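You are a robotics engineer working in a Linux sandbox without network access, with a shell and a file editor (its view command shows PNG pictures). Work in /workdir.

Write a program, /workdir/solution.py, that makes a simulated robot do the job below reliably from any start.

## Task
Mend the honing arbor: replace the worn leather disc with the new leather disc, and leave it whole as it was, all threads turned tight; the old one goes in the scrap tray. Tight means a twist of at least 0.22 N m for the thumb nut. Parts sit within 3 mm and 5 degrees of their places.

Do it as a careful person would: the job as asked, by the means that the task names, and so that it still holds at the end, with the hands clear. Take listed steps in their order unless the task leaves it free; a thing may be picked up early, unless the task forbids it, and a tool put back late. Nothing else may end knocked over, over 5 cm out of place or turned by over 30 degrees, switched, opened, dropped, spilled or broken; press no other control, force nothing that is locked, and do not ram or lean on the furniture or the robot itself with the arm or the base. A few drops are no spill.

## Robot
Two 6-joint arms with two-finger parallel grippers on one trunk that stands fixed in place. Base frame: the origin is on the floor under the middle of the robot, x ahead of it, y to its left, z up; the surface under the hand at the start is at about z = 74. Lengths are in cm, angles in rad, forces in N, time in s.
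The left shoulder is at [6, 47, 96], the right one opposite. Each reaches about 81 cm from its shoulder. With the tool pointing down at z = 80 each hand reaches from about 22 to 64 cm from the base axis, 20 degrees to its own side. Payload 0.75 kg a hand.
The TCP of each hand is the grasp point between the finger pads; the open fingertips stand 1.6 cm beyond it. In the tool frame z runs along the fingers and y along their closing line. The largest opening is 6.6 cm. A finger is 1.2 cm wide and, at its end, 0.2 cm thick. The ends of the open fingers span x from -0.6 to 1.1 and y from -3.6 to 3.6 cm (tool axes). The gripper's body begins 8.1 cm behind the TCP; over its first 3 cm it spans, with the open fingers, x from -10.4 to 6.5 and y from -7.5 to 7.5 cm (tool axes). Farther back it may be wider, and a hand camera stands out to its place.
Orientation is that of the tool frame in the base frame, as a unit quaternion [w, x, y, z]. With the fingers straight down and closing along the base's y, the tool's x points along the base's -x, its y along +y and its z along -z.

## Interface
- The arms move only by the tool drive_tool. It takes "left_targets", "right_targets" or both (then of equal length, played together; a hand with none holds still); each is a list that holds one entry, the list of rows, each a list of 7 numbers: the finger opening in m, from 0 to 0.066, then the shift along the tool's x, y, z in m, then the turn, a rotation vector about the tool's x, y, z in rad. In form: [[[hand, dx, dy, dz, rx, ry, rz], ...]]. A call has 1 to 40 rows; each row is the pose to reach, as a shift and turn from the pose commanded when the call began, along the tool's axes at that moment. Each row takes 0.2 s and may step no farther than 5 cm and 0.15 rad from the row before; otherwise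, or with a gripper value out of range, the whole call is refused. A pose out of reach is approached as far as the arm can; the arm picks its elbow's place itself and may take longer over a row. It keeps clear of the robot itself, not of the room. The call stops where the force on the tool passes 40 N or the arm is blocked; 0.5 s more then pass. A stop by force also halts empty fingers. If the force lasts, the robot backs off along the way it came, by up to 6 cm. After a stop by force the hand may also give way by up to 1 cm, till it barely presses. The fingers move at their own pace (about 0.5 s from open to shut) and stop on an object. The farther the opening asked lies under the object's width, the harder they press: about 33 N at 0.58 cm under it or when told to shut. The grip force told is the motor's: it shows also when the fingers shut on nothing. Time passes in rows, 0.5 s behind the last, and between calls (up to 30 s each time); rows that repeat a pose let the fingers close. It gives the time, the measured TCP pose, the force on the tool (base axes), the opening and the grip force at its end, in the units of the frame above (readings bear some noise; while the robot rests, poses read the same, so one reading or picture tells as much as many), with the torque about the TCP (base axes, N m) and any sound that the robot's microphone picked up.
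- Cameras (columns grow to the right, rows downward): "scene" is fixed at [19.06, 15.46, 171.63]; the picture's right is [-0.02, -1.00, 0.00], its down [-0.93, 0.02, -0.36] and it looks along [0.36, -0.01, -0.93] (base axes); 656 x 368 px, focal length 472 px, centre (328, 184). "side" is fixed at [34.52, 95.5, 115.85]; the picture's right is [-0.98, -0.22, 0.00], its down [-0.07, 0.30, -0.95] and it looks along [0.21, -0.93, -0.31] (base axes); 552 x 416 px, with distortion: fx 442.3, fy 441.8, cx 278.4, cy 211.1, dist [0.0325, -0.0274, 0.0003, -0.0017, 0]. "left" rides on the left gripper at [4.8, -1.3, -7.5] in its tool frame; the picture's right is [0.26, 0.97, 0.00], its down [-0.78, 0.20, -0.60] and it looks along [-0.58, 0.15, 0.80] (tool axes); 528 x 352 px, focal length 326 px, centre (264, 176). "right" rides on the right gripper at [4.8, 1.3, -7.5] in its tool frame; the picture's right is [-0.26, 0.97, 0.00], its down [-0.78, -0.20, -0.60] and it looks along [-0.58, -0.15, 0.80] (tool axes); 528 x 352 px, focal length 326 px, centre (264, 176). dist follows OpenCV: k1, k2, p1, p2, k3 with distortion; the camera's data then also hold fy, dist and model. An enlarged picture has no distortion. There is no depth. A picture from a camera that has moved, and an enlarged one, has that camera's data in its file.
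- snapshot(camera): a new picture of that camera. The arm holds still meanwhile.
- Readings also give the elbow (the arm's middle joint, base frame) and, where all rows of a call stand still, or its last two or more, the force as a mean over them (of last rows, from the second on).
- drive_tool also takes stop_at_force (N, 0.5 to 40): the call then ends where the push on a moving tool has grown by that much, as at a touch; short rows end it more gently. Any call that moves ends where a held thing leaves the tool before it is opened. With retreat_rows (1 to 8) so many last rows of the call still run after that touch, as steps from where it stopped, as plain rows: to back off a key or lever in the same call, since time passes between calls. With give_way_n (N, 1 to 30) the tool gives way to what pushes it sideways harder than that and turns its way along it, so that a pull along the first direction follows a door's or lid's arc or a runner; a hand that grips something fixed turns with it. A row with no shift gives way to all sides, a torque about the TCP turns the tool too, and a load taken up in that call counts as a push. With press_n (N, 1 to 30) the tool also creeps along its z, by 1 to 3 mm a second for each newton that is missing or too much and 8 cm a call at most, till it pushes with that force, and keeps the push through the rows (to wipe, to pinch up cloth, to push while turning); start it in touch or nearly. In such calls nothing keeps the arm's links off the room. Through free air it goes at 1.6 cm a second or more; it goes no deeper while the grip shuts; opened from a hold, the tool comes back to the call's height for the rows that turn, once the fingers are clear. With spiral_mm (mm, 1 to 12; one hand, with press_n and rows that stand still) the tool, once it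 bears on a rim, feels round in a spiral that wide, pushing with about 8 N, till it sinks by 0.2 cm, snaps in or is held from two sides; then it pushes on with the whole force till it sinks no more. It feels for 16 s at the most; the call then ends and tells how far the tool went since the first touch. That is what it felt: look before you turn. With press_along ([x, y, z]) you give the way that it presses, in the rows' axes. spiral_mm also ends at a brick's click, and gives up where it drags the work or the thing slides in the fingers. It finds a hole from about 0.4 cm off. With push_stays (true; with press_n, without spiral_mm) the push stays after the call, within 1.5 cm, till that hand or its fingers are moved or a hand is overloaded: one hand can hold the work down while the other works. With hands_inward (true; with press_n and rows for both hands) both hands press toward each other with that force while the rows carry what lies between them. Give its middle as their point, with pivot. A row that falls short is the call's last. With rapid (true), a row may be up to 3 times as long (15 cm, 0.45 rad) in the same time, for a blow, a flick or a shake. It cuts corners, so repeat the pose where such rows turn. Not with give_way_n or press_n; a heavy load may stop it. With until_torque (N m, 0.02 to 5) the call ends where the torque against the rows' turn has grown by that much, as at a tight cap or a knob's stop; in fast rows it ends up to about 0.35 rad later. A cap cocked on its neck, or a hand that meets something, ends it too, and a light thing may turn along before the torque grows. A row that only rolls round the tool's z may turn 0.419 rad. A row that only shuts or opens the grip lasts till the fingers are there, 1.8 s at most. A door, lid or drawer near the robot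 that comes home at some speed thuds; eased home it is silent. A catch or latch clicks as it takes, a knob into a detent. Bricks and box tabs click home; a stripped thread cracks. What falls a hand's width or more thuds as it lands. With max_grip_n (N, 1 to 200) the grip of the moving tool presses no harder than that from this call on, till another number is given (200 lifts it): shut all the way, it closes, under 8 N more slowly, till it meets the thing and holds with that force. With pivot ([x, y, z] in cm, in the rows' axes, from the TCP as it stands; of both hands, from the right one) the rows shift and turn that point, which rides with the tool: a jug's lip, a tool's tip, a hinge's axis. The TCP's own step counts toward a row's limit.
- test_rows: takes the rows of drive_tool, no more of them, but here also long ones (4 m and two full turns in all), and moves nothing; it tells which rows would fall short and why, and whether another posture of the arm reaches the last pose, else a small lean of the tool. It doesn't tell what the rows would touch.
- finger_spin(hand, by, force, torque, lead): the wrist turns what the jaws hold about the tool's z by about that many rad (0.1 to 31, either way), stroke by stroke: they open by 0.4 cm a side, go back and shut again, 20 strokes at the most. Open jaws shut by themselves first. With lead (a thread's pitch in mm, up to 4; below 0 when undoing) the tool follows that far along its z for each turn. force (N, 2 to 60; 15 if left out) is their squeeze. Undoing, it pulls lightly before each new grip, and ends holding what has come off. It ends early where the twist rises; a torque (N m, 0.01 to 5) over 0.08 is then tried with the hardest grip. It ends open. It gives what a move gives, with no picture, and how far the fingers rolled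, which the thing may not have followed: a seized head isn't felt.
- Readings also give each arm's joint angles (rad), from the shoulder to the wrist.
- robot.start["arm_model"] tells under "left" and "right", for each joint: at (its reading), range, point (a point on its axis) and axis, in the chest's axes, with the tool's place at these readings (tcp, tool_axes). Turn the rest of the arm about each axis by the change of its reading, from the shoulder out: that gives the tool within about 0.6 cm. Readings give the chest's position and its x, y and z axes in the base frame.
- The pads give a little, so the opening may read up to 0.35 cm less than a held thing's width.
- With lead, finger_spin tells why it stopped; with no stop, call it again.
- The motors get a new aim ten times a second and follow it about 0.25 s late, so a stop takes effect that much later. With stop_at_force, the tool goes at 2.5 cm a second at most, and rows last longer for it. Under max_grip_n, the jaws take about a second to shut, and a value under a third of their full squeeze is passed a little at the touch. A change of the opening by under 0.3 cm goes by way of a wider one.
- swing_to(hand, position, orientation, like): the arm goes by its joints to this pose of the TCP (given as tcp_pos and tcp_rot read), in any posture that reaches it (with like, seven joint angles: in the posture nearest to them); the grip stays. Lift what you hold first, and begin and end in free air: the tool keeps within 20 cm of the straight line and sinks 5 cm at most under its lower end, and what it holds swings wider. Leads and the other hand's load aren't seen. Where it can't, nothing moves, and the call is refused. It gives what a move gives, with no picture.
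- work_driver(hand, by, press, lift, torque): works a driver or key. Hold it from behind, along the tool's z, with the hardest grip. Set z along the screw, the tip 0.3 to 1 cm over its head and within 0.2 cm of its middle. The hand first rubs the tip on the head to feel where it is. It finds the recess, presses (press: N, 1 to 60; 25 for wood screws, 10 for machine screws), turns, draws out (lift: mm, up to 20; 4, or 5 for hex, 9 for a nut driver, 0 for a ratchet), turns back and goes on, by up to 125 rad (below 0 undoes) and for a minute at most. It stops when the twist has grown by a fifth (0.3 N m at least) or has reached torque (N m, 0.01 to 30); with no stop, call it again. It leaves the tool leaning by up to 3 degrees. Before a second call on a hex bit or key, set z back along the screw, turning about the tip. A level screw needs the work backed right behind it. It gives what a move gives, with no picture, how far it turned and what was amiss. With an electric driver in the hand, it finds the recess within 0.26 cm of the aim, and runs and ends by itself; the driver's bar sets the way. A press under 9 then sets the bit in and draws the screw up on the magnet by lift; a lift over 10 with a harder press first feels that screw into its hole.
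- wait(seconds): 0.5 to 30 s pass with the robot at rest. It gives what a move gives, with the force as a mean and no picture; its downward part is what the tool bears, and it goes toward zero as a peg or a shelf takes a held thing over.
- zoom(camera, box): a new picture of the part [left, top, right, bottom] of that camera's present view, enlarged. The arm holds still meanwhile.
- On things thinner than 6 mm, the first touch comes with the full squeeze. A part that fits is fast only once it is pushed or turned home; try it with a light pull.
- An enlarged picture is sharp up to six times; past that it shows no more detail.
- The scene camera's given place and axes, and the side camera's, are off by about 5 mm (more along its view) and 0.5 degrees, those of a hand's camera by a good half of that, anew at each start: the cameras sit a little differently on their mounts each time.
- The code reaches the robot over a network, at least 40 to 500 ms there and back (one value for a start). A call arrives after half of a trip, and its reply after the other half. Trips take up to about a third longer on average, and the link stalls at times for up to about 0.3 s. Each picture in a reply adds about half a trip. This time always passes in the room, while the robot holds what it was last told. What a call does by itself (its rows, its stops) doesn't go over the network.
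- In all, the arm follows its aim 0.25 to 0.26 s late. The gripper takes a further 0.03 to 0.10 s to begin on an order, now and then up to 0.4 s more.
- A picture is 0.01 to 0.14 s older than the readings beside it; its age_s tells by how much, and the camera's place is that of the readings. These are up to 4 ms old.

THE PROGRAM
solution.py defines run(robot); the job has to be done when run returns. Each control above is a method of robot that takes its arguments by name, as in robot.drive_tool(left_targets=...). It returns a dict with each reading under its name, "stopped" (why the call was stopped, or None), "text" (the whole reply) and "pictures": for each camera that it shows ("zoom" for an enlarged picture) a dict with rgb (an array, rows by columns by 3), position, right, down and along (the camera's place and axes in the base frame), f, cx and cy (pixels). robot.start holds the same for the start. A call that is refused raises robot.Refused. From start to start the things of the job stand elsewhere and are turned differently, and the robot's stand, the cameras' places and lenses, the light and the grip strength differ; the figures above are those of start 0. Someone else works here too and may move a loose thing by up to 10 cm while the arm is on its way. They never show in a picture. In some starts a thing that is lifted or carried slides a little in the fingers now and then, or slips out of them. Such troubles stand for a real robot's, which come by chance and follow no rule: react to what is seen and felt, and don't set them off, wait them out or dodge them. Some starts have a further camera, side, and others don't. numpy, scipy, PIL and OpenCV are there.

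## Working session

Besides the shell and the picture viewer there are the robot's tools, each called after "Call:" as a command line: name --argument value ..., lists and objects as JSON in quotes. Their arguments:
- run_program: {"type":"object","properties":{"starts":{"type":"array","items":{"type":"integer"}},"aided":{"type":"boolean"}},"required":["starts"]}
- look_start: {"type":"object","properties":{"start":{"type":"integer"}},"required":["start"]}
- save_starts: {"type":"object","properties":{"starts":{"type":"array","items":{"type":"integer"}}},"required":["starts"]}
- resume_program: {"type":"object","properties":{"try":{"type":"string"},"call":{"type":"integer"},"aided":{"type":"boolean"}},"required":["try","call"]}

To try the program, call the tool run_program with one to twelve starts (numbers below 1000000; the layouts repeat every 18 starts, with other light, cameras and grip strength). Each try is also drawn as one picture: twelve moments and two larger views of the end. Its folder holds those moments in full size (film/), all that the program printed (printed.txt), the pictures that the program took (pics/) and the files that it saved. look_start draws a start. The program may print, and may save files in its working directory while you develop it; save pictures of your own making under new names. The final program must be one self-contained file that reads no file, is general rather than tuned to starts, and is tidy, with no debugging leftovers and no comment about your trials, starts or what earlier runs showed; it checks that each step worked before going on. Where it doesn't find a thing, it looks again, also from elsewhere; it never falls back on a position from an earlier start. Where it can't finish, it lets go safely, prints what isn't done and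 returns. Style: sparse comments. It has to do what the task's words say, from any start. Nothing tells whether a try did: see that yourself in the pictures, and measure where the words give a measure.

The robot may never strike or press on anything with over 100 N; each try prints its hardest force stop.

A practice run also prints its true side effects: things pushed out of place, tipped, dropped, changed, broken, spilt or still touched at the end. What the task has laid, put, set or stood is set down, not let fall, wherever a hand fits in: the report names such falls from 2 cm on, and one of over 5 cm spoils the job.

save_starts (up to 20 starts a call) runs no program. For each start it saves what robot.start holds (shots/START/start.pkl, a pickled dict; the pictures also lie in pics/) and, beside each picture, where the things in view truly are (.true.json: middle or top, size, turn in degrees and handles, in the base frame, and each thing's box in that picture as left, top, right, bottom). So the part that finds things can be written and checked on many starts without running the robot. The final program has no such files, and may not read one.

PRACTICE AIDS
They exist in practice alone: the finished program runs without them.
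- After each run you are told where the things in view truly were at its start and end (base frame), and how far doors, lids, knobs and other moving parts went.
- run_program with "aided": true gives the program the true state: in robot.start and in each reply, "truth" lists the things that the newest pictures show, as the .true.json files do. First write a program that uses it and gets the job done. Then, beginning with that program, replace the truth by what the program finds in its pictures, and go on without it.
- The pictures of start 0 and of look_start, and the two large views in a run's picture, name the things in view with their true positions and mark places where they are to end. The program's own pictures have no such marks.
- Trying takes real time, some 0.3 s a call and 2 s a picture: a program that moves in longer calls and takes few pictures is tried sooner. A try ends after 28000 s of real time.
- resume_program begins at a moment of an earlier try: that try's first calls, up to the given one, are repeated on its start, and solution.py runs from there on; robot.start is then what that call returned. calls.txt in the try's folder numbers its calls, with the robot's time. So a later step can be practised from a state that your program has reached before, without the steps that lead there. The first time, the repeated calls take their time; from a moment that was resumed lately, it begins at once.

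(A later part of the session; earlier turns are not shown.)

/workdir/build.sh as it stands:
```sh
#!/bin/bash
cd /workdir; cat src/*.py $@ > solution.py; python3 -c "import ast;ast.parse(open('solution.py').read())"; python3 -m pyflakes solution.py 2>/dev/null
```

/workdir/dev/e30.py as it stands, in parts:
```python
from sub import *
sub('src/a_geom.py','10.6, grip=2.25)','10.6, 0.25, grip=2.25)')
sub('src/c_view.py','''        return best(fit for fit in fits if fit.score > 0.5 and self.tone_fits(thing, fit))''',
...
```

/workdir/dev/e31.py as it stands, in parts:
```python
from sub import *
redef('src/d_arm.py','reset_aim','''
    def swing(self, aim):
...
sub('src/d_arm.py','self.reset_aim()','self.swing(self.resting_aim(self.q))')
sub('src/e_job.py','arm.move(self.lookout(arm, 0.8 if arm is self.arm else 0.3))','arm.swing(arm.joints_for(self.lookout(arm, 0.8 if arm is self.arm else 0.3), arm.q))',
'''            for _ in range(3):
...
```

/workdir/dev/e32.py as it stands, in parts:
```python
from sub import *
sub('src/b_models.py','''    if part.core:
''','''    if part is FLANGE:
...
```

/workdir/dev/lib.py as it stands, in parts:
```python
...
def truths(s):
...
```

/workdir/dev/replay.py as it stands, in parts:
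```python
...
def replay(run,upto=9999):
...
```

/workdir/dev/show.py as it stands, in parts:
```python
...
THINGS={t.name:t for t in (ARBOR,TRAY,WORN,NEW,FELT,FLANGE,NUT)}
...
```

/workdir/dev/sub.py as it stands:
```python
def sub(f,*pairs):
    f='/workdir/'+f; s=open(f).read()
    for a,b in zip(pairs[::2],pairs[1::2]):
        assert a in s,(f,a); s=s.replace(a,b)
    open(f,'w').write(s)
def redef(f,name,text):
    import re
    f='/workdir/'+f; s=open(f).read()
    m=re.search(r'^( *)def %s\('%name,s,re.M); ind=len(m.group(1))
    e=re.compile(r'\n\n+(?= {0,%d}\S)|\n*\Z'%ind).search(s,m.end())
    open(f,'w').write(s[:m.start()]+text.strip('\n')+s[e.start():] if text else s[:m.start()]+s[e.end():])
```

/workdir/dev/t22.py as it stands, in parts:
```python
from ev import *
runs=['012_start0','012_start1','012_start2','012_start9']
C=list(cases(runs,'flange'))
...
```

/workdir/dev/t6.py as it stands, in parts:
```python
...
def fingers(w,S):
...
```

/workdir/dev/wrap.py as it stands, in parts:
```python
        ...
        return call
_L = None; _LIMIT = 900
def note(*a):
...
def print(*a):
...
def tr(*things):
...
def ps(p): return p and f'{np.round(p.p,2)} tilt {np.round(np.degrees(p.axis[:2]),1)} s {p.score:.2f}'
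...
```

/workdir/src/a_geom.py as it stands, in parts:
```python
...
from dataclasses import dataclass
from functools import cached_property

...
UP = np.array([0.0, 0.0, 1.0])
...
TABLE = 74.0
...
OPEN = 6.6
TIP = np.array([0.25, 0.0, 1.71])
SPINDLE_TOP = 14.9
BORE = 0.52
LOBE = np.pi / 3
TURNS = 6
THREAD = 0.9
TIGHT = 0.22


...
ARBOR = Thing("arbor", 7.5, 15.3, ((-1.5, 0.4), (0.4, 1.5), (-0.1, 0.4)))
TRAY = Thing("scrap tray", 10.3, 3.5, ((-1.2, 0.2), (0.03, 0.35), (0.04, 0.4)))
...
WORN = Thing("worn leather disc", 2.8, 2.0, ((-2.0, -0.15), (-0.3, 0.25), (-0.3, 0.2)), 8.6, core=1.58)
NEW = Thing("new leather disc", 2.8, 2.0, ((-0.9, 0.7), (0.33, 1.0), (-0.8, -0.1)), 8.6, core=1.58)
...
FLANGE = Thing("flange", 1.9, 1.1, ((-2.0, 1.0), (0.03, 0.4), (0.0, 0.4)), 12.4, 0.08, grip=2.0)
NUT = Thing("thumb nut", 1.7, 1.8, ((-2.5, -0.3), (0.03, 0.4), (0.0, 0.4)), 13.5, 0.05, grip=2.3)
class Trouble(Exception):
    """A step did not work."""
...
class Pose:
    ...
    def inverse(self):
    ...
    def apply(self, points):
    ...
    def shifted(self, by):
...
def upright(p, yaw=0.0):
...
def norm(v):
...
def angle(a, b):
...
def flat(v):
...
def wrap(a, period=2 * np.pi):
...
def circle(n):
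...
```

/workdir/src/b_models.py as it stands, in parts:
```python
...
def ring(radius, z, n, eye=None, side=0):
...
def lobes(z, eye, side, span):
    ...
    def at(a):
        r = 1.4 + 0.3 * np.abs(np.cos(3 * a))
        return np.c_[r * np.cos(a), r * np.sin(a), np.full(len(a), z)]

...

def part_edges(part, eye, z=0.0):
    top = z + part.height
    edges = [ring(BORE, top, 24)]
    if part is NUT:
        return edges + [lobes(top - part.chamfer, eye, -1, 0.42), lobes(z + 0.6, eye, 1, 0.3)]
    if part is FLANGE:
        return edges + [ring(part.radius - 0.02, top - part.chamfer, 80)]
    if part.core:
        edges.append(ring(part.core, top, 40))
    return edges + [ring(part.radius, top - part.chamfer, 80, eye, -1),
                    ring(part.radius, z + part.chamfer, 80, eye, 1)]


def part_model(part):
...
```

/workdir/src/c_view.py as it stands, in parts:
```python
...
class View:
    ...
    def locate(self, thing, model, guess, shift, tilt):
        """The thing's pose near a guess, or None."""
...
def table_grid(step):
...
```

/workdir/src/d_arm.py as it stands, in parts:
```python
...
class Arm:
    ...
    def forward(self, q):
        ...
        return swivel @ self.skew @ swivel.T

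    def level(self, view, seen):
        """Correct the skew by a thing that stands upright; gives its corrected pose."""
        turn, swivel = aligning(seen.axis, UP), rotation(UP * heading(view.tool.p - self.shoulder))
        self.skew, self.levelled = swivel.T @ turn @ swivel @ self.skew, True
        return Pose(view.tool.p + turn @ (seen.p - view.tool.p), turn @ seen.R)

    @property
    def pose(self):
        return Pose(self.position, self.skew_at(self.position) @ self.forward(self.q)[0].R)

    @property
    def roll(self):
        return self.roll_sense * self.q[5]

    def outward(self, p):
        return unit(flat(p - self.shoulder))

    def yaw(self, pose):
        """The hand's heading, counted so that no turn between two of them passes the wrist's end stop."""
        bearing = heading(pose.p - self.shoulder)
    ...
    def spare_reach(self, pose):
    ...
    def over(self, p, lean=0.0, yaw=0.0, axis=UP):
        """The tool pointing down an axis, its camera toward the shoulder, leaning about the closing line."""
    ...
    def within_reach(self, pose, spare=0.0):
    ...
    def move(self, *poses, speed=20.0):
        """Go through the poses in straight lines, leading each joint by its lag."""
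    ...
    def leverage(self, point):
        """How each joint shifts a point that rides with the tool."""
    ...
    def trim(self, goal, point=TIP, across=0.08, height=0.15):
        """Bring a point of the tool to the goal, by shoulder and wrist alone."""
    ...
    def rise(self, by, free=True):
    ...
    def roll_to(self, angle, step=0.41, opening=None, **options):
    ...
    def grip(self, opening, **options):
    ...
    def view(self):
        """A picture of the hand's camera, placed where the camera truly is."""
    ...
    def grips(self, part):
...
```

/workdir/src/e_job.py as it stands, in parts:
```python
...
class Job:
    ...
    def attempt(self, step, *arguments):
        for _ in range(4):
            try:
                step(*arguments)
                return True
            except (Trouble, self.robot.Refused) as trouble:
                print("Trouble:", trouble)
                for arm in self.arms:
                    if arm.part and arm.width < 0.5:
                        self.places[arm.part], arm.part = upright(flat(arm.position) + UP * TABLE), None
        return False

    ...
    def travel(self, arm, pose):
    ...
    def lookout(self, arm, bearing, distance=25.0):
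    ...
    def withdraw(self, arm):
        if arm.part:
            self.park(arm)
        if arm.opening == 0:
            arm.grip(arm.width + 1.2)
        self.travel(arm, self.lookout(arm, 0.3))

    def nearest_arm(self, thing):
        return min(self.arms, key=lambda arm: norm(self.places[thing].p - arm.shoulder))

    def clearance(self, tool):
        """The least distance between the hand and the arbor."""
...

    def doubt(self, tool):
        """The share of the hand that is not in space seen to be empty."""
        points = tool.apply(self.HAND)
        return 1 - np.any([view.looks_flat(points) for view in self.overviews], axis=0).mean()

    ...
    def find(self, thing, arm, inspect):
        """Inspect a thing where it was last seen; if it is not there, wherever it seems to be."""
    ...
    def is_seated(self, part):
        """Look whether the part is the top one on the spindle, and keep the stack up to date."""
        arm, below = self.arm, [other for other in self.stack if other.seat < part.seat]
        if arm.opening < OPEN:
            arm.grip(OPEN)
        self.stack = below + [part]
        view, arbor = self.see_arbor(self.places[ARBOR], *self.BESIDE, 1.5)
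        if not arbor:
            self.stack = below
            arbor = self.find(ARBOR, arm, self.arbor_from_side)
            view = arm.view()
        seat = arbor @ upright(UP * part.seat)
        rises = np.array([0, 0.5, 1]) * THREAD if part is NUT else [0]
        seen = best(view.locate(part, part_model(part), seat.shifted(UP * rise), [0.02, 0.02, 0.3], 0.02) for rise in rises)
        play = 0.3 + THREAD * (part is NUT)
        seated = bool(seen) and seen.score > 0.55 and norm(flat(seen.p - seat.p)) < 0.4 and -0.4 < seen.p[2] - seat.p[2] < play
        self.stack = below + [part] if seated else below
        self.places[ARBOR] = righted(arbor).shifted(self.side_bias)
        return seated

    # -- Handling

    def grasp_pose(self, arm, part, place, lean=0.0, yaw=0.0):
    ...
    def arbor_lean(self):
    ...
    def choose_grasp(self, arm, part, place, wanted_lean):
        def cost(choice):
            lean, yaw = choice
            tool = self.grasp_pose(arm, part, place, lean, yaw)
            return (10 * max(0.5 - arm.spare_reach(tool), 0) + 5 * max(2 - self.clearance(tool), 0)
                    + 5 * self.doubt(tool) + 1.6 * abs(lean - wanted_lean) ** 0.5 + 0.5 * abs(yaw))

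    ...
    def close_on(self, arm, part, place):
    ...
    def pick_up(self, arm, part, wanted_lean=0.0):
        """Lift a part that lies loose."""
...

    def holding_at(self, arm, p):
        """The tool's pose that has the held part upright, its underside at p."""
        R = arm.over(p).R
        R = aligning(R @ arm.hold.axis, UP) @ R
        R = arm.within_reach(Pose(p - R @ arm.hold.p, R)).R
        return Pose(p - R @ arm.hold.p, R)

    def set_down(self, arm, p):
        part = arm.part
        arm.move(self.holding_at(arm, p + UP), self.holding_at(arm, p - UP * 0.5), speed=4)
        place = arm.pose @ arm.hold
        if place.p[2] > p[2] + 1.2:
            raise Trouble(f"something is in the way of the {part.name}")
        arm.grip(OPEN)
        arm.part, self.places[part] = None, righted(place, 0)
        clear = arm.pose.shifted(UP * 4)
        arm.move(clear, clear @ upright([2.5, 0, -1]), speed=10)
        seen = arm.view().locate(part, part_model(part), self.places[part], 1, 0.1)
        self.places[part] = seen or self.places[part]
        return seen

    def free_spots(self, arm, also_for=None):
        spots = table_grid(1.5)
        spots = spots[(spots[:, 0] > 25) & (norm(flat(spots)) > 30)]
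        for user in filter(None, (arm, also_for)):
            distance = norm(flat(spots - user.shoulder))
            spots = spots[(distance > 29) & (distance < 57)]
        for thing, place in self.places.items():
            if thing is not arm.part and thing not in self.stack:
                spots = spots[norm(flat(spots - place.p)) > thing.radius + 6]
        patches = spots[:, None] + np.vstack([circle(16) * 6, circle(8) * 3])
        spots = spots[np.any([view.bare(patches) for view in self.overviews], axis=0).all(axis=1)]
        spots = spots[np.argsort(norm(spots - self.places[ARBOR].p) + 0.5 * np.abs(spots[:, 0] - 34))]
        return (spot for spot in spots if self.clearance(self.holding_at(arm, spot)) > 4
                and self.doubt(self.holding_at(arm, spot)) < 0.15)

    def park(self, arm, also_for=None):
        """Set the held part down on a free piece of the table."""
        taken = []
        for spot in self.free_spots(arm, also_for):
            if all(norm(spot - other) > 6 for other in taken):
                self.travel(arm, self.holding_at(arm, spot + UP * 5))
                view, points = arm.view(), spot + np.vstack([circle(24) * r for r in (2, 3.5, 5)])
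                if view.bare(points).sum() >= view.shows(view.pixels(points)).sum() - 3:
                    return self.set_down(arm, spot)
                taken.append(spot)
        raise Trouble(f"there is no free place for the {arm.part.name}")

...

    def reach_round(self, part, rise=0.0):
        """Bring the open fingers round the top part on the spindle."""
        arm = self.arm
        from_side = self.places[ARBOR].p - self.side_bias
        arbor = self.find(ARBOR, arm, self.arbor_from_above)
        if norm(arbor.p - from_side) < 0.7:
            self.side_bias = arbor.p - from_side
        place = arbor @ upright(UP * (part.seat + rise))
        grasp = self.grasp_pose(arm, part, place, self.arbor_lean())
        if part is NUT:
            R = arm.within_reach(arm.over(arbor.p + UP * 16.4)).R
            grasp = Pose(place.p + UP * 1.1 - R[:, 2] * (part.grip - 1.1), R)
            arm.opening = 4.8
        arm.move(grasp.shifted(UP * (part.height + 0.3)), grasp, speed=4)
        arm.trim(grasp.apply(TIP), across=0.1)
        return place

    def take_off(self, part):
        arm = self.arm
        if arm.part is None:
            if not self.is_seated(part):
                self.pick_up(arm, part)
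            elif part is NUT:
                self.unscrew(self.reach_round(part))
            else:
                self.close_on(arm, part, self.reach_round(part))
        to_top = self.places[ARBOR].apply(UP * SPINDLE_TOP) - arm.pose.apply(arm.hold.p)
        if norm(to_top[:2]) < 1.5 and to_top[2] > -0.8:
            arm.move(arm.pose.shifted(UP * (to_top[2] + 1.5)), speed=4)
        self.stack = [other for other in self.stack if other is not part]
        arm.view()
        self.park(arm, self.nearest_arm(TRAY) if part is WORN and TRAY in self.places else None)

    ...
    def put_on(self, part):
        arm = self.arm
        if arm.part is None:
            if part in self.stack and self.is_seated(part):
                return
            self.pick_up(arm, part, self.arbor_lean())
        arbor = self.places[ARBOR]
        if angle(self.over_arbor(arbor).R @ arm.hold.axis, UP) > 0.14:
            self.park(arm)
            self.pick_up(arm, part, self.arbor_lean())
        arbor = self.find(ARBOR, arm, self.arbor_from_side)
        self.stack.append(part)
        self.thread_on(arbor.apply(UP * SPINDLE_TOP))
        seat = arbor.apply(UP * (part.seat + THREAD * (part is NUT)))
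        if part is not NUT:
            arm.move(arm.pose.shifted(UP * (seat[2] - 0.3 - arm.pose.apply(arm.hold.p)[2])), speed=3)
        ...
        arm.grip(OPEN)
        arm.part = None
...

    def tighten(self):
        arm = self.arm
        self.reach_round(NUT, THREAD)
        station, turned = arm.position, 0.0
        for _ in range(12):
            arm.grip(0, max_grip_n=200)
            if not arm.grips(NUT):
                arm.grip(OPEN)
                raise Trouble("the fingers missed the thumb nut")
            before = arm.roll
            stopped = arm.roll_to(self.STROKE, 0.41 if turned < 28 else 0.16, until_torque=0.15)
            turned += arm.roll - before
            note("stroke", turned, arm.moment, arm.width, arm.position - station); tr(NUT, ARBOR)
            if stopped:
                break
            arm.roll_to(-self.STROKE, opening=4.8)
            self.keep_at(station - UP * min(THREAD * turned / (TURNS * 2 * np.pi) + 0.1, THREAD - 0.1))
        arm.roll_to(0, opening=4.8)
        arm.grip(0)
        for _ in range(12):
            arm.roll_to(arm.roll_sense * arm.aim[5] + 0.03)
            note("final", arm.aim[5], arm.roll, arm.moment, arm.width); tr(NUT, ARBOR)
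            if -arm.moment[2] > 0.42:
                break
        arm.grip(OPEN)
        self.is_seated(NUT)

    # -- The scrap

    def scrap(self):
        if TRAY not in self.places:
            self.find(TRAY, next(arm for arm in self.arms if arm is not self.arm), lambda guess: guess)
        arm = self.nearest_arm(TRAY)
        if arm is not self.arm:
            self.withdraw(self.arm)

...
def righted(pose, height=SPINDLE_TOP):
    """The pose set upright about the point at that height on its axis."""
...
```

```bash
cd /workdir/dev && cat > e33.py <<'E'
from sub import *
sub('src/b_models.py','r = 1.4 + 0.3 * np.abs','r = 1.43 + 0.305 * np.abs')
redef('src/b_models.py','part_edges','''
def part_edges(part, eye, z=0.0):
    top, radius = z + part.height, part.radius - 0.025
    edges = [ring(BORE, top, 24)]
    if part is NUT:
        return edges + [lobes(top - part.chamfer, eye, -1, 0.42), lobes(z + 0.6, eye, 1, 0.3)]
    if part is FLANGE:
        return edges + [ring(radius, top - part.chamfer, 80)]
    if part.core:
        edges.append(ring(part.core, top, 40))
    return edges + [ring(radius, top - part.chamfer, 80, eye, -1), ring(radius, z + part.chamfer, 80, eye, 1)]
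''')
sub('src/a_geom.py','TURNS = 6\nTHREAD = 0.9\n','THREAD = 0.9\nTHREAD_TURN = 12 * np.pi\n')
sub('src/d_arm.py','''    def outward(self''','''    @property
    def twist(self):
        return -self.moment @ self.forward(self.q)[0].axis

    def outward(self''')
J='src/e_job.py'
sub(J,'''            return (10 * max(0.5 - arm.spare_reach(tool), 0) + 5 * max(2 - self.clearance(tool), 0)
''','''            gap = min(self.clearance(tool), tool.apply(self.HAND[:-2])[:, 2].min() - TABLE)
            return (10 * max(0.5 - arm.spare_reach(tool), 0) + 5 * max(2 - gap, 0)
''',
'R = arm.within_reach(arm.over(arbor.p + UP * 16.4)).R','R = arm.within_reach(arm.over(arbor.p + UP * 16.4), 0.15).R',
'self.park(arm, self.nearest_arm(TRAY) if part is WORN and TRAY in self.places else None)','self.park(arm)')
redef(J,'free_spots','''
    def free_spots(self, arm):
        """Places for the held part, the best first. The worn disc goes where both hands reach it."""
        goal = np.array([32, 0 if arm.part is WORN else 24 * arm.side, TABLE])
        spots = table_grid(1.5)
        distance = norm(flat(spots - arm.shoulder))
        spots = spots[(spots[:, 0] > 25) & (norm(flat(spots)) > 30) & (distance > 28) & (distance < 58)]
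        for thing, place in self.places.items():
            if thing is not arm.part and thing not in self.stack:
                spots = spots[norm(flat(spots - place.p)) > thing.radius + 5.5]

        def cost(spot):
            tool, patch = self.holding_at(arm, spot), spot + np.vstack([circle(16) * 5.5, circle(8) * 3])
            bare = np.any([view.bare(patch) for view in self.overviews], axis=0)
            return (norm(spot - goal) + 50 * (not bare.all()) - 50 * bare.mean()
                    + 60 * self.doubt(tool) + 50 * max(4 - self.clearance(tool), 0))

        return sorted(spots, key=cost)
''')
sub(J,'def park(self, arm, also_for=None)','def park(self, arm)','self.free_spots(arm, also_for)','self.free_spots(arm)[:100]')
redef(J,'unscrew','''
    def shut_on_nut(self):
        arm = self.arm
        arm.grip(0, max_grip_n=200)
        if not arm.grips(NUT):
            arm.grip(OPEN)
            raise Trouble("the fingers missed the thumb nut")

    def turn_nut(self, angle, step=0.41, **options):
        """Roll the wrist to that angle with the nut in the fingers; true if the twist ended it."""
        arm, before = self.arm, self.arm.roll
        stopped = arm.roll_to(angle, step, **options)
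        self.undone += before - arm.roll
        if stopped and "torque" not in stopped:
            arm.grip(OPEN)
            raise Trouble(f"turning the nut {stopped}")
        return bool(stopped)

    def nut_rise(self):
        return THREAD * np.clip(self.undone / THREAD_TURN, 0, 1)

    def unscrew(self):
        """Undo the nut stroke by stroke, and end with it in the fingers."""
        arm = self.arm
        seat, station = self.reach_round(NUT)
        while self.undone < 2 * THREAD_TURN:
            self.shut_on_nut()
            if self.undone + arm.roll > THREAD_TURN + 1:
                self.turn_nut(0)
                before = arm.pose
                arm.rise(1.0, free=False)
                if arm.position[2] - before.p[2] > 0.4:
                    arm.part, arm.hold = NUT, before.inverse() @ seat.shifted(UP * THREAD)
                    return
            self.turn_nut(-self.STROKE)
            self.wind_back(self.STROKE, station)
        raise Trouble("the thumb nut does not come off")
''')
redef(J,'keep_at','''
    def wind_back(self, angle, station):
        self.arm.roll_to(angle, opening=4.8)
        self.arm.trim(station + UP * 0.85 * self.nut_rise(), np.zeros(3), across=0.15, height=0.25)
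''')
redef(J,'reach_round','''
    def reach_round(self, part):
        """Bring the open fingers round the top part on the spindle; gives its seat and the hand's place for that."""
        arm = self.arm
        from_side = self.places[ARBOR].p - self.side_bias
        arbor = self.find(ARBOR, arm, self.arbor_from_above)
        if norm(arbor.p - from_side) < 0.7:
            self.side_bias = arbor.p - from_side
        seat = arbor @ upright(UP * part.seat)
        grasp = home = self.grasp_pose(arm, part, seat, self.arbor_lean())
        if part is NUT:
            R = arm.within_reach(arm.over(seat.p + UP * 3), 0.15).R
            home = Pose(seat.p + UP * 1.1 - R[:, 2] * (part.grip - 1.1), R)
            grasp, arm.opening = home.shifted(UP * self.nut_rise()), 4.8
        arm.move(grasp.shifted(UP * (part.height + 0.3)), grasp, speed=4)
        arm.trim(grasp.apply(TIP), across=0.1)
        return seat, home.p
''')
sub(J,'self.unscrew(self.reach_round(part))','self.unscrew()','self.close_on(arm, part, self.reach_round(part))','self.close_on(arm, part, self.reach_round(part)[0])',
'''        self.places[ARBOR] = righted(arbor).shifted(self.side_bias)
        return seated''','''        self.places[ARBOR] = righted(arbor).shifted(self.side_bias)
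        if seated and part is NUT and abs(seen.p[2] - seat.p[2] - self.nut_rise()) > 0.3:
            self.undone = THREAD_TURN * np.clip((seen.p[2] - seat.p[2]) / THREAD, 0, 1)
        return seated''')
redef(J,'put_on','''
    def holds_well(self):
        """Whether the part is deep enough in the fingers, and at an angle at which it can go on the spindle."""
        arm = self.arm
        top = arm.hold.apply(UP * arm.part.height)
        tool = self.holding_at(arm, self.places[ARBOR].apply(UP * SPINDLE_TOP))
        return (top[2] < TIP[2] - 0.6 and abs(top[0] - TIP[0]) < 0.8
                and angle(tool.axis, -UP) < 0.35 and angle((tool @ arm.hold).axis, UP) < 0.06)

    def put_on(self, part):
        arm = self.arm
        if arm.part is None:
            if part in self.places and norm(flat(self.places[part].p - self.places[ARBOR].p)) < 5 and self.is_seated(part):
                return
            self.pick_up(arm, part, self.arbor_lean())
        for _ in range(4):
            if self.holds_well():
                arbor = self.find(ARBOR, arm, self.arbor_from_side)
                if self.holds_well() and self.thread_on(arbor.apply(UP * SPINDLE_TOP)):
                    break
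            self.park(arm)
            self.pick_up(arm, part, self.arbor_lean())
        else:
            raise Trouble(f"the {part.name} does not stay put in the fingers")
        if part is NUT:
            self.undone = THREAD_TURN
        else:
            seat = arbor.p[2] + part.seat
            arm.move(arm.pose.shifted(UP * (seat - 0.3 - arm.held.p[2])), speed=3)
            note("seat", arm.held.p[2] - seat)
            if arm.held.p[2] > seat + 1:
                raise Trouble(f"the {part.name} sticks on the spindle")
        self.let_go(arm)
        if not self.is_seated(part):
            raise Trouble(f"the {part.name} is not in its place")
''')
redef(J,'thread_on','''
    def dip(self, aim, below):
        """Lower the held part at the aim, till it rests or is below that height; gives where it got to."""
        arm = self.arm
        for _ in range(3):
            hover = self.holding_at(arm, aim + UP * 0.6)
            if angle(hover.axis, arm.pose.axis) > 0.08:
                arm.move(hover, speed=3)
            lever, hold = arm.leverage(arm.hold.p)[:, 1], arm.hold
            arm.trim(aim + 0.5 * lever / lever[2], hold.p, across=0.04, height=0.2)
            arm.view()
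            note("hover", arm.held.p - aim, ps(arm.hold)); tr(arm.part, ARBOR)
            if not self.holds_well():
                return None
            if norm(arm.hold.p - hold.p) < 0.06:
                break
        for push in (0.7, 1.1):
            arm.rise(aim[2] - push - arm.held.p[2], free=False)
            note("dip", arm.held.p - aim)
            if arm.held.p[2] < below:
                break
        return arm.held.p

    def thread_on(self, top):
        """Get the held part's bore over the spindle's tip; false if the part needs a new grip first."""
        arm = self.arm
        arm.move(self.holding_at(arm, top + UP * 2), self.holding_at(arm, top + UP * 0.6), speed=6)
        sunk = top[2] - 0.45
        if arm.part is NUT:
            # The nut sinks only a little, so first feel the height at which it rests on the tip.
            reached = self.dip(top + 0.55 * flat(arm.pose.R[:, 1]), sunk)
            if reached is None:
                return False
            top = flat(top) + UP * reached[2]
            sunk = top[2] - 0.3
            arm.rise(0.6)
        offsets = np.vstack([np.zeros(3)] + [circle(6 * i) * 0.08 * i for i in range(1, 8)])
        odds = 1 / (1 + (norm(offsets) / 0.2) ** 2) ** 2
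        for _ in range(16):
            reached = self.dip(top + offsets[odds.argmax()], sunk)
            if reached is None or reached[2] < sunk:
                return reached is not None
            odds[odds.argmax()] *= 0.7
            odds *= 1 - 0.9 * np.exp(-(norm(flat(top + offsets - reached)) / 0.16) ** 4)
            arm.rise(0.6)
        raise Trouble(f"the {arm.part.name} does not go over the spindle")
''')
redef(J,'tighten','''
    def tighten(self):
        arm = self.arm
        if NUT not in self.stack:
            self.put_on(NUT)
        _, station = self.reach_round(NUT)
        tight = False
        for _ in range(10):
            self.shut_on_nut()
            free_run = min(arm.roll + self.undone - 2, self.STROKE)
            bears = free_run > arm.roll and self.turn_nut(free_run, until_torque=0.15)
            if not bears and free_run < self.STROKE:
                bears = self.turn_nut(self.STROKE, 0.15, until_torque=0.15)
            note("stroke", self.undone, arm.twist, arm.width, arm.position - station); tr(NUT, ARBOR)
            if bears:
                if arm.roll > self.STROKE - 0.8:
                    self.wind_back(0, station)
                    self.shut_on_nut()
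                tight = self.snug()
                if tight:
                    break
            self.wind_back(-self.STROKE, station)
        if not self.is_seated(NUT) or not tight or self.nut_rise() > 0.3:
            raise Trouble("the thumb nut is not down and tight")

    def snug(self):
        """Turn on in small steps till the twist passes the one asked for, with a margin for the wrist's friction."""
        arm = self.arm
        for _ in range(16):
            self.turn_nut(arm.roll_sense * arm.aim[5] + 0.05)
            note("final", arm.roll, arm.twist, arm.width); tr(NUT, ARBOR)
            if arm.twist > TIGHT + 0.18:
                break
        return arm.twist > TIGHT + 0.08
''')
sub('src/d_arm.py','''    @property
    def roll(self)''','''    @property
    def held(self):
        return self.pose @ self.hold

    @property
    def roll(self)''')
redef(J,'set_down','''
    def let_go(self, arm):
        self.places[arm.part], arm.part = righted(arm.held, 0), None
        arm.grip(OPEN)

    def set_down(self, arm, p):
        part = arm.part
        arm.move(self.holding_at(arm, p + UP), self.holding_at(arm, p - UP * 0.5), speed=4)
        if arm.held.p[2] > p[2] + 1.6:
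            raise Trouble(f"something is in the way of the {part.name}")
        self.let_go(arm)
        clear = arm.pose.shifted(UP * 4)
        arm.move(clear, clear @ upright([2.5, 0, -1]), speed=10)
        seen = arm.view().locate(part, part_model(part), self.places[part], 1, 0.1)
        self.places[part] = seen or self.places[part]
''')
sub(J,'arm.pose.apply(arm.hold.p)','arm.held.p')
redef(J,'scrap','''
    def tray_from_side(self, arm, guess):
        out = arm.outward(guess.p)
        p = flat(guess.p) - 10 * out + 15 * arm.side * np.cross(out, UP) * bool(arm.part) + UP * (TABLE + 25)
        self.travel(arm, Pose(p, arm.over(guess.p).R))
        seen = arm.view().locate(TRAY, tray_model, guess, 3, 0.04)
        return seen if seen and seen.score > 0.7 else None

    def scrap(self):
        if TRAY not in self.places:
            self.find(TRAY, self.other(self.arm), lambda guess: guess)
        arm = self.nearest_arm(TRAY)
        if arm.part is None:
            self.fetch(arm, WORN, min(angle(arm.within_reach(arm.over(self.places[TRAY].p + UP * 4), 1).axis, -UP), 0.6))
        tray = self.find(TRAY, arm, partial(self.tray_from_side, arm))
        floor = flat(tray.apply(UP * TRAY.height)) + UP * (TABLE + 0.4)
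        self.travel(arm, self.holding_at(arm, floor + UP * 7))
        if arm.view().bare(tray.apply(circle(32) * [6.5, 5, 0] + UP * TRAY.height)).sum() > 1:
            raise Trouble("the scrap tray is not under the hand")
        self.set_down(arm, floor)
        tray = self.find(TRAY, arm, partial(self.tray_from_side, arm))
        disc = arm.view().locate(WORN, part_model(WORN), tray.shifted(UP * 0.4), 3, 0.05)
        if not disc or np.any(np.abs(tray.inverse().apply(disc.p)) > [5.5, 4, 2]):
            raise Trouble("the worn disc is not seen in the tray")
''')
sub('src/a_geom.py','import cached_property','import cached_property, partial')
sub(J,'''    def nearest_arm(self''','''    def other(self, arm):
        return self.arms[arm is self.arms[0]]

    def nearest_arm(self''','''    def holding_at(self''','''    def fetch(self, arm, part, wanted_lean=0.0):
        """Pick a part up; the other hand brings it nearer if it lies too far off."""
        helper = self.other(arm)
        if part not in self.places:
            self.find(part, arm, lambda guess: guess)
        if helper.part is None and self.too_far(arm, self.places[part]):
            self.withdraw(arm)
            self.pick_up(helper, part)
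        self.withdraw(helper)
        self.pick_up(arm, part, wanted_lean)

    def too_far(self, arm, place):
        own, other = (norm(flat(place.p - each.shoulder)) for each in (arm, self.other(arm)))
        return own > max(66, other + 2)

    def holding_at(self''',
'''                return
            self.pick_up(arm, part, self.arbor_lean())''','''                return
            self.fetch(arm, part, self.arbor_lean())''',
'''                self.pick_up(arm, part)
            elif''','''                self.fetch(arm, part)
            elif''',
'''            for _ in range(4):
                choice = ''','''            for _ in range(4):
                if self.too_far(arm, guess):
                    self.places[part] = guess
                    raise Trouble(f"the {part.name} lies too far off for the {arm.name} hand")
                choice = ''',
'''        self.travel(arm, self.lookout(arm, 0.3))
''','''        rest = self.lookout(arm, 0.3)
        if norm(arm.position - rest.p) > 3:
            self.travel(arm, rest)
''')
sub('dev/wrap.py','_LIMIT = 900','_LIMIT = 800')
E
python3 e33.py; cd ..; ./build.sh dev/wrap.py; cd dev; python3 - <<'E'
from lib import *
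for s in range(18):
    t=truths(s); o=[]
    for k in ('arbor foot','leather disc','scrap tray'):
        if k in t:
            c=np.array(t[k]['centre']); o.append(f"{k[:5]} {c[:2]} L{norm(c[:2]-[6,47]):.0f} R{norm(c[:2]-[6,-47]):.0f} t{t[k].get('tilt')}")
    print(s,*o)
E
```

```text
0 arbor [48.2 21.4] L49 R80 t0 leath [44.  42.8] L38 R98 t13 scrap [49.1 -1.3] L65 R63 t0
1 arbor [43.4 12.3] L51 R70 t0 leath [54.  40.4] L48 R100 t0 scrap [ 49.9 -13.3] L75 R55 t0
2 arbor [44.7 21.6] L46 R79 t0 leath [59.1 15.9] L62 R82 t0 scrap [55.1 -3.4] L70 R66 t0
3 arbor [45.6 11.4] L53 R71 t0 leath [49.6 35.2] L45 R93 t0 scrap [46.9 -7.9] L68 R57 t0
4 arbor [45.6 12.1] L53 R71 t0 leath [57.5 28.8] L55 R92 t0 scrap [54.7 -8.6] L74 R62 t0
5 arbor [46.9 15.9] L51 R75 t0 leath [50.5 42.3] L45 R100 t0 scrap [50.1 -9.4] L72 R58 t0
6 arbor [47.7 21. ] L49 R80 t0 leath [47.4 49.2] L41 R105 t0 scrap [49.8 -2.4] L66 R63 t0
7 arbor [42.7 10.9] L51 R69 t0 leath [62.4 15.7] L65 R84 t0 scrap [ 49.1 -13.6] L74 R55 t0
8 arbor [44.  14.7] L50 R72 t0 leath [40.7 31.6] L38 R86 t17 scrap [ 50.9 -12.1] L74 R57 t0
9 arbor [47.4  4.5] L59 R66 t0 leath [47.5 35.6] L43 R92 t0
10 arbor [46.8  7.4] L57 R68 t0 leath [51.5 22.8] L52 R83 t0 scrap [ 55.5 -13.5] L78 R60 t0
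11 arbor [57.1 18.8] L58 R83 t0 leath [42.2 48.6] L36 R102 t0 scrap [49.2 -2.5] L66 R62 t0
12 arbor [42.2  6.4] L54 R65 t0 leath [42.1 36.4] L38 R91 t0 scrap [ 50.2 -16.1] L77 R54 t0
13 arbor [43.8  6.6] L55 R66 t0 leath [40.6 39.7] L35 R93 t18 scrap [ 49. -14.] L75 R54 t0
14 arbor [51.4 11.5] L58 R74 t0 leath [44.5 32.8] L41 R89 t0 scrap [ 50.8 -13.1] L75 R56 t0
15 arbor [49.7 11.8] L56 R73 t0 leath [48.2 32.1] L45 R90 t16 scrap [54.6 -8.2] L74 R62 t0
16 arbor [44.5  7.2] L55 R66 t0 leath [41.3 35.6] L37 R90 t19 scrap [ 50.9 -13.6] L75 R56 t0
17 arbor [48.2  9.1] L57 R70 t0 leath [60.5 28.5] L58 R93 t0 scrap [ 55.5 -13.9] L78 R60 t0
```

```bash
cd /workdir/dev && cat > e34.py <<'E'
from sub import *
J='src/e_job.py'
sub(J,'''        """Places for the held part, the best first. The worn disc goes where both hands reach it."""
        goal = np.array([32, 0 if arm.part is WORN else 24 * arm.side, TABLE])''',
'''        """Places for the held part, the best first. A part for the other hand goes where both reach it."""
        goal = np.array([32, 24 * arm.side * (arm is self.arm and arm.part is not WORN), TABLE])''',
'''    def doubt(self''','''    def finger_room(self, tool, part):
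        """The least distance between the open fingertips and the other things on the table."""
        tips, gaps = tool.apply(self.HAND[-2:]), [np.inf]
        for thing, place in self.places.items():
            points = np.abs(place.inverse().apply(tips)[:, :2])
            if thing is TRAY:
                gaps += list(np.abs((points - [7.8, 6.3]).max(axis=1)))
            elif thing not in (part, ARBOR, *self.stack):
                gaps += list(norm(points) - thing.radius)
        return min(gaps)

    def doubt(self''',
'''- TABLE)
            return (10''','''- TABLE, self.finger_room(tool, part) + 0.7)
            return (10''')
E
python3 e34.py; cd ..; ./build.sh dev/wrap.py; cd dev; cat > t24.py <<'E'
from replay import *
import lib
for run,upto in (('012_start2',113),('012_start9',104),('012_start2',50)):
    job,ns=replay(run,upto)
    j=Job.__new__(Job); j.__dict__.update(job.__dict__)
    cv=lambda p:Pose(p.p,p.R)
    j.places={THINGS[t.name]:cv(p) for t,p in job.places.items()}; j.stack=[THINGS[t.name] for t in job.stack]
    for a in j.arms: a.__class__=Arm; a.part=a.part and THINGS[a.part.name]
    t=time.time(); s=j.free_spots(j.arm); print(j.arm.part.name,time.time()-t,len(s),np.array(s[:8])[:,:2].tolist(), j.holds_well())
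    t=time.time(); print(j.choose_grasp(j.arm,NEW,j.places[NEW],0),time.time()-t)
E
python3 t24.py
```

```text
replay ended (113, 'drive_tool')
new leather disc 0.5246362686157227 517 [[38.0, 42.5], [39.5, 42.5], [42.5, 6.5], [41.0, 42.5], [30.5, -5.5], [36.5, 42.5], [39.5, 44.0], [41.0, 44.0]] True
(np.float64(0.15), np.float64(-0.5)) 0.03673839569091797
replay ended (104, 'snapshot')
worn leather disc 0.6236720085144043 600 [[27.5, 12.5], [29.0, 14.0], [26.0, 15.5], [27.5, 14.0], [27.5, 17.0], [27.5, 15.5], [26.0, 17.0], [26.0, 21.5]] True
(np.float64(0.0), np.float64(0.0)) 0.04049968719482422
replay ended (50, 'snapshot')
thumb nut 0.6983058452606201 687 [[27.5, 23.0], [27.5, 21.5], [29.0, 21.5], [27.5, 20.0], [26.0, 23.0], [26.0, 21.5], [29.0, 20.0], [27.5, 18.5]] True
(np.float64(0.15), np.float64(-0.5)) 0.0331573486328125
```

Call:
run_program --starts '[1,2,7,8,9,10,11,16]' --aided true

```text
start 1: the program ran to its end; ended at 546 s after 266 calls; force stops 0; side effects: none; picture: runs/013_start1/film.png
truly, at the start (base frame, cm): arbor foot middle [43.4, 12.3, 81.5], turned -61.0 degrees; reeded disc middle [43.4, 12.3, 80.1], turned -61.0 degrees; brass spacer middle [43.4, 12.3, 81.8], turned -61.0 degrees; leather disc middle [54.0, 40.4, 75.9], turned -35.0 degrees; felt disc middle [43.4, 12.3, 85.5], turned -61.0 degrees; flange middle [43.4, 12.3, 86.9], turned -61.0 degrees; thumb nut middle [43.4, 12.3, 88.4], turned -61.0 degrees; worn leather disc middle [43.4, 12.3, 83.6], turned -61.0 degrees; scrap tray top [49.9, -13.3, 74.4], turned -95.0 degrees; scrap tray middle [49.9, -13.3, 75.7], turned -95.0 degrees
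truly, at the end (base frame, cm): arbor foot middle [43.0, 12.2, 81.5], turned -65.0 degrees; reeded disc middle [43.0, 12.1, 80.1], turned -65.0 degrees; brass spacer middle [43.0, 12.1, 81.8], turned -65.0 degrees; leather disc middle [43.0, 12.2, 83.6], turned -73.0 degrees; felt disc middle [43.0, 12.2, 85.5], turned -64.0 degrees; flange middle [43.0, 12.2, 86.9], turned -61.0 degrees; thumb nut middle [43.0, 12.2, 88.4], turned -29.0 degrees; worn leather disc middle [49.9, -14.2, 75.4], turned -133.0 degrees; scrap tray top [49.9, -13.3, 74.4], turned -95.0 degrees; disc board middle [53.3, 38.4, 74.4], turned -87.0 degrees; orange t-shirt middle [49.1, 62.7, 78.3], its own corners (two of the hem, then the upper outer ends) [[50.0, 53.3, 74.4], [47.4, 63.7, 74.2], [61.9, 54.7, 75.1], [42.5, 56.2, 74.1]], the middle of its top edge [52.4, 73.7, 74.4], 12% lying open; scrap tray middle [49.9, -13.3, 75.7], turned -95.0 degrees
real 719 cpu 18 sim 545.9

start 2: the program ran to its end; ended at 494 s after 261 calls; force stops 0; side effects: none; picture: runs/013_start2/film.png
truly, at the start (base frame, cm): arbor foot middle [44.7, 21.6, 81.5], turned -89.0 degrees; reeded disc middle [44.7, 21.6, 80.1], turned -89.0 degrees; brass spacer middle [44.7, 21.6, 81.8], turned -89.0 degrees; leather disc middle [59.1, 15.9, 75.0], turned 6.0 degrees; felt disc middle [44.7, 21.6, 85.5], turned -89.0 degrees; flange middle [44.7, 21.6, 86.9], turned -89.0 degrees; thumb nut middle [44.7, 21.6, 88.4], turned -89.0 degrees; worn leather disc middle [44.7, 21.6, 83.6], turned -89.0 degrees; scrap tray top [55.1, -3.4, 74.4], turned -121.0 degrees; scrap tray middle [55.1, -3.4, 75.7], turned -121.0 degrees; disc board middle [59.9, 42.0, 74.4], turned -84.0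 degrees
truly, at the end (base frame, cm): arbor foot middle [44.7, 21.6, 81.5], turned -89.0 degrees; reeded disc middle [44.7, 21.6, 80.1], turned -89.0 degrees; brass spacer middle [44.7, 21.6, 81.8], turned -89.0 degrees; leather disc middle [44.6, 21.6, 83.6], turned 31.0 degrees; felt disc middle [44.7, 21.6, 85.5], turned -71.0 degrees; flange middle [44.7, 21.6, 86.9], turned -89.0 degrees; thumb nut middle [44.7, 21.6, 88.4], turned 39.0 degrees; worn leather disc middle [55.4, -3.7, 75.4], turned -130.0 degrees; scrap tray top [55.1, -3.4, 74.4], turned -121.0 degrees; disc board middle [59.9, 42.0, 74.4], turned -84.0 degrees; orange t-shirt middle [54.1, 67.7, 78.3], its own corners (two of the hem, then the upper outer ends) [[55.0, 58.3, 74.4], [52.4, 68.7, 74.2], [66.9, 59.7, 75.1], [47.5, 61.2, 74.1]], the middle of its top edge [57.4, 78.7, 74.4], 12% lying open
[130] Trouble: the felt disc is not between the fingers
real 638 cpu 19 sim 494.0

start 7: the program ran to its end; ended at 735 s after 380 calls; force stops 0; side effects: none; picture: runs/013_start7/film.png
truly, at the start (base frame, cm): arbor foot middle [42.7, 10.9, 81.5], turned -88.0 degrees; reeded disc middle [42.7, 10.9, 80.1], turned -88.0 degrees; brass spacer middle [42.7, 10.9, 81.8], turned -88.0 degrees; leather disc middle [62.4, 15.7, 75.0], turned 108.0 degrees; felt disc middle [42.7, 10.9, 85.5], turned -88.0 degrees; flange middle [42.7, 10.9, 86.9], turned -88.0 degrees; thumb nut middle [42.7, 10.9, 88.4], turned -88.0 degrees; worn leather disc middle [42.7, 10.9, 83.6], turned -88.0 degrees; scrap tray top [49.1, -13.6, 74.4], turned -88.0 degrees; scrap tray middle [49.1, -13.6, 75.7], turned -88.0 degrees; disc board middle [54.5, 38.6, 74.4], turned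 -74.0 degrees
truly, at the end (base frame, cm): arbor foot middle [42.7, 10.8, 81.5], turned -88.0 degrees; reeded disc middle [42.7, 10.8, 80.1], turned -88.0 degrees; brass spacer middle [42.7, 10.8, 81.8], turned -89.0 degrees; leather disc middle [42.7, 10.8, 83.6], turned 92.0 degrees; felt disc middle [42.6, 10.9, 85.5], turned -89.0 degrees; flange middle [42.7, 10.9, 86.9], turned -89.0 degrees; thumb nut middle [42.7, 10.8, 88.4], turned -1.0 degrees; worn leather disc middle [48.5, -16.3, 75.4], turned -155.0 degrees; scrap tray top [49.1, -13.6, 74.4], turned -88.0 degrees; disc board middle [54.5, 38.6, 74.4], turned -74.0 degrees; orange t-shirt middle [49.1, 62.7, 78.3], its own corners (two of the hem, then the upper outer ends) [[50.0, 53.3, 74.4], [47.4, 63.7, 74.2], [61.9, 54.7, 75.1], [42.5, 56.2, 74.1]], the middle of its top edge [52.4, 73.7, 74.4], 12% lying open; scrap tray middle [49.1, -13.6, 75.7], turned -88.0 degrees
real 943 cpu 20 sim 735.2

start 8: the program ran to its end; ended at 800 s after 410 calls; force stops 0; side effects: none; picture: runs/013_start8/film.png
truly, at the start (base frame, cm): arbor foot middle [44.0, 14.7, 81.5], turned -91.0 degrees; reeded disc middle [44.0, 14.7, 80.1], turned -91.0 degrees; brass spacer middle [44.0, 14.7, 81.8], turned -91.0 degrees; leather disc middle [40.7, 31.6, 75.8], turned 48.0 degrees; felt disc middle [44.0, 14.7, 85.5], turned -91.0 degrees; flange middle [44.0, 14.7, 86.9], turned -91.0 degrees; thumb nut middle [44.0, 14.7, 88.4], turned -91.0 degrees; worn leather disc middle [44.0, 14.7, 83.6], turned -91.0 degrees; scrap tray top [50.9, -12.1, 74.4], turned -87.0 degrees; scrap tray middle [50.9, -12.1, 75.7], turned -87.0 degrees
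truly, at the end (base frame, cm): arbor foot middle [44.0, 14.9, 81.5], turned -90.0 degrees; reeded disc middle [44.0, 14.9, 80.1], turned -90.0 degrees; brass spacer middle [44.0, 14.9, 81.8], turned -90.0 degrees; leather disc middle [44.0, 14.9, 83.6], turned 33.0 degrees; felt disc middle [44.0, 14.9, 85.5], turned -87.0 degrees; flange middle [44.0, 14.9, 86.9], turned -85.0 degrees; thumb nut middle [44.0, 14.9, 88.4], turned -11.0 degrees; worn leather disc middle [50.2, -10.8, 75.4], turned -128.0 degrees; scrap tray top [50.9, -12.1, 74.4], turned -87.0 degrees; scrap tray middle [50.9, -12.1, 75.7], turned -87.0 degrees; arbor leaflet middle [78.4, 5.3, 87.3], turned -98.0 degrees; disc board middle [52.3, 36.2, 74.4], turned -89.0 degrees; orange t-shirt middle [49.1, 62.7, 78.3], its own corners (two of the hem, then the upper outer ends) [[50.0, 53.3, 74.4], [47.4, 63.7, 74.2], [61.9, 54.7, 75.1], [42.5, 56.2, 74.1]], the middle of its top edge [52.4, 73.7, 74.4], 12% lying open
[315] Trouble: the scrap tray is not to be found
[363] Trouble: the scrap tray is not to be found
[406] Trouble: the scrap tray is not to be found
h[-1])
  File "solution.py", line 520, in drive
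    reply = self.robot.drive_tool(**{self.name + "_targets": [rows]}, **options)
  File "solution.py", line 1233, in call
    if s.t > _LIMIT: raise SystemError('time limit')
                     ^^^^^^^^^^^^^^^^^^^^^^^^^^^^^^^
SystemError: time limit

real 981 cpu 78 sim 800.3

start 9: the program ran to its end; ended at 801 s after 474 calls; force stops 0; side effects: none; picture: runs/013_start9/film.png
truly, at the start (base frame, cm): arbor foot middle [47.4, 4.5, 81.5], turned -60.0 degrees; reeded disc middle [47.4, 4.5, 80.1], turned -60.0 degrees; brass spacer middle [47.4, 4.5, 81.8], turned -60.0 degrees; leather disc middle [47.5, 35.6, 75.9], turned 117.0 degrees; felt disc middle [47.4, 4.5, 85.5], turned -60.0 degrees; flange middle [47.4, 4.5, 86.9], turned -60.0 degrees; thumb nut middle [47.4, 4.5, 88.4], turned -60.0 degrees; worn leather disc middle [47.4, 4.5, 83.6], turned -60.0 degrees; scrap tray top [54.4, -18.7, 74.4], turned -83.0 degrees; disc board middle [56.5, 31.0, 74.4], turned -90.0 degrees
truly, at the end (base frame, cm): arbor foot middle [47.3, 4.5, 81.5], turned -61.0 degrees; reeded disc middle [47.3, 4.5, 80.1], turned -61.0 degrees; brass spacer middle [47.3, 4.5, 81.8], turned -61.0 degrees; leather disc middle [47.3, 4.5, 83.6], turned 85.0 degrees; felt disc middle [38.1, 22.9, 74.9], turned -54.0 degrees; flange middle [26.4, 21.3, 74.5], turned -72.0 degrees; thumb nut middle [33.9, 29.0, 74.9], turned 113.0 degrees; worn leather disc middle [32.3, 0.3, 75.0], turned -80.0 degrees; scrap tray top [54.4, -18.7, 74.4], turned -83.0 degrees; disc board middle [56.5, 31.0, 74.4], turned -90.0 degrees; orange t-shirt middle [54.1, 57.7, 78.3], its own corners (two of the hem, then the upper outer ends) [[55.0, 48.3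, 74.4], [52.4, 58.7, 74.2], [66.9, 49.7, 75.1], [47.5, 51.2, 74.1]], the middle of its top edge [57.4, 68.7, 74.4], 12% lying open; scrap tray middle [54.4, -18.7, 75.7], turned -83.0 degrees
[125] Trouble: the left arm stopped in row 7 (left hand): the held thing left the tool; the commanded pose is now th
[238] Trouble: the new leather disc sticks on the spindle
[313] Trouble: the new leather disc sticks on the spindle
h[-1])
  File "solution.py", line 520, in drive
    reply = self.robot.drive_tool(**{self.name + "_targets": [rows]}, **options)
  File "solution.py", line 1233, in call
    if s.t > _LIMIT: raise SystemError('time limit')
                     ^^^^^^^^^^^^^^^^^^^^^^^^^^^^^^^
SystemError: time limit

real 867 cpu 19 sim 801.3

start 10: the program ran to its end; ended at 700 s after 361 calls; force stops 0; side effects: none; picture: runs/013_start10/film.png
truly, at the start (base frame, cm): arbor foot middle [46.8, 7.4, 81.5], turned -43.0 degrees; reeded disc middle [46.8, 7.4, 80.1], turned -43.0 degrees; brass spacer middle [46.8, 7.4, 81.8], turned -43.0 degrees; leather disc middle [51.5, 22.8, 75.0], turned -102.0 degrees; felt disc middle [46.8, 7.4, 85.5], turned -43.0 degrees; flange middle [46.8, 7.4, 86.9], turned -43.0 degrees; thumb nut middle [46.8, 7.4, 88.4], turned -43.0 degrees; worn leather disc middle [46.8, 7.4, 83.6], turned -43.0 degrees; scrap tray top [55.5, -13.5, 74.4], turned -95.0 degrees; scrap tray middle [55.5, -13.5, 75.7], turned -95.0 degrees; disc board middle [56.7, 37.3, 74.4], turned -80.0 degrees
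truly, at the end (base frame, cm): arbor foot middle [46.8, 7.9, 81.5], turned -40.0 degrees; reeded disc middle [46.8, 7.9, 80.1], turned -40.0 degrees; brass spacer middle [46.8, 7.9, 81.8], turned -40.0 degrees; leather disc middle [46.7, 7.9, 83.6], turned -114.0 degrees; felt disc middle [46.7, 7.9, 85.5], turned -42.0 degrees; flange middle [46.8, 7.9, 86.9], turned -40.0 degrees; thumb nut middle [46.8, 7.9, 88.4], turned 78.0 degrees; worn leather disc middle [55.1, -13.9, 75.4], turned -90.0 degrees; scrap tray top [55.5, -13.5, 74.4], turned -95.0 degrees; disc board middle [56.7, 37.3, 74.4], turned -80.0 degrees; orange t-shirt middle [54.1, 62.7, 78.3], its own corners (two of the hem, then the upper outer ends) [[55.0, 53.3, 74.4], [52.4, 63.7, 74.2], [66.9, 54.7, 75.1], [47.5, 56.2, 74.1]], the middle of its top edge [57.4, 73.7, 74.4], 12% lying open
[328] Trouble: the scrap tray is not to be found
real 865 cpu 45 sim 700.1

start 11: the program ran to its end; ended at 673 s after 340 calls; force stops 0; side effects: none; picture: runs/013_start11/film.png
truly, at the start (base frame, cm): arbor foot middle [57.1, 18.8, 81.5], turned -53.0 degrees; reeded disc middle [57.1, 18.8, 80.1], turned -53.0 degrees; brass spacer middle [57.1, 18.8, 81.8], turned -53.0 degrees; leather disc middle [42.2, 48.6, 75.9], turned 64.0 degrees; felt disc middle [57.1, 18.8, 85.5], turned -53.0 degrees; flange middle [57.1, 18.8, 86.9], turned -53.0 degrees; thumb nut middle [57.1, 18.8, 88.4], turned -53.0 degrees; worn leather disc middle [57.1, 18.8, 83.6], turned -53.0 degrees; scrap tray top [49.2, -2.5, 74.4], turned -92.0 degrees; scrap tray middle [49.2, -2.5, 75.7], turned -92.0 degrees; disc board middle [51.4, 46.6, 74.4], turned -90.0 degrees
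truly, at the end (base frame, cm): arbor foot middle [57.1, 19.0, 81.5], turned -51.0 degrees; reeded disc middle [57.1, 19.0, 80.1], turned -52.0 degrees; brass spacer middle [57.1, 19.0, 81.8], turned -52.0 degrees; leather disc middle [57.1, 19.0, 83.6], turned 38.0 degrees; felt disc middle [57.0, 19.0, 85.5], turned -47.0 degrees; flange middle [57.1, 19.0, 86.9], turned -47.0 degrees; thumb nut middle [57.1, 19.0, 88.4], turned 78.0 degrees; worn leather disc middle [49.6, -1.6, 75.4], turned -90.0 degrees; scrap tray top [49.2, -2.5, 74.4], turned -92.0 degrees; disc board middle [51.4, 46.6, 74.4], turned -90.0 degrees
[155] Trouble: the fingers missed the felt disc
[311] Trouble: the fingers missed the worn leather disc
real 826 cpu 20 sim 673.3

start 16: the program ran to its end; ended at 543 s after 295 calls; force stops 0; side effects: none; picture: runs/013_start16/film.png
truly, at the start (base frame, cm): arbor foot middle [44.5, 7.2, 81.5], turned -61.0 degrees; reeded disc middle [44.5, 7.2, 80.1], turned -61.0 degrees; brass spacer middle [44.5, 7.2, 81.8], turned -61.0 degrees; leather disc middle [41.3, 35.6, 75.8], turned -160.0 degrees; felt disc middle [44.5, 7.2, 85.5], turned -61.0 degrees; flange middle [44.5, 7.2, 86.9], turned -61.0 degrees; thumb nut middle [44.5, 7.2, 88.4], turned -61.0 degrees; worn leather disc middle [44.5, 7.2, 83.6], turned -61.0 degrees; scrap tray top [50.9, -13.6, 74.4], turned -90.0 degrees; scrap tray middle [50.9, -13.6, 75.7], turned -90.0 degrees; disc board middle [52.3, 39.2, 74.4], turned -85.0 degrees
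truly, at the end (base frame, cm): arbor foot middle [44.5, 7.3, 81.5], turned -60.0 degrees; reeded disc middle [44.5, 7.3, 80.1], turned -60.0 degrees; brass spacer middle [44.5, 7.3, 81.8], turned -60.0 degrees; leather disc middle [44.5, 7.3, 83.6], turned 147.0 degrees; felt disc middle [44.5, 7.3, 85.5], turned -61.0 degrees; flange middle [44.5, 7.3, 86.9], turned -61.0 degrees; thumb nut middle [44.5, 7.3, 88.4], turned 27.0 degrees; worn leather disc middle [51.5, -12.8, 75.4], turned -130.0 degrees; scrap tray top [50.9, -13.6, 74.4], turned -90.0 degrees; disc board middle [52.3, 39.2, 74.4], turned -85.0 degrees; orange t-shirt middle [49.1, 62.7, 78.3], its own corners (two of the hem, then the upper outer ends) [[50.0, 53.3, 74.4], [47.4, 63.7, 74.2], [61.9, 54.7, 75.1], [42.5, 56.2, 74.1]], the middle of its top edge [52.4, 73.7, 74.4], 12% lying open; scrap tray middle [50.9, -13.6, 75.7], turned -90.0 degrees
real 682 cpu 31 sim 543.3
```

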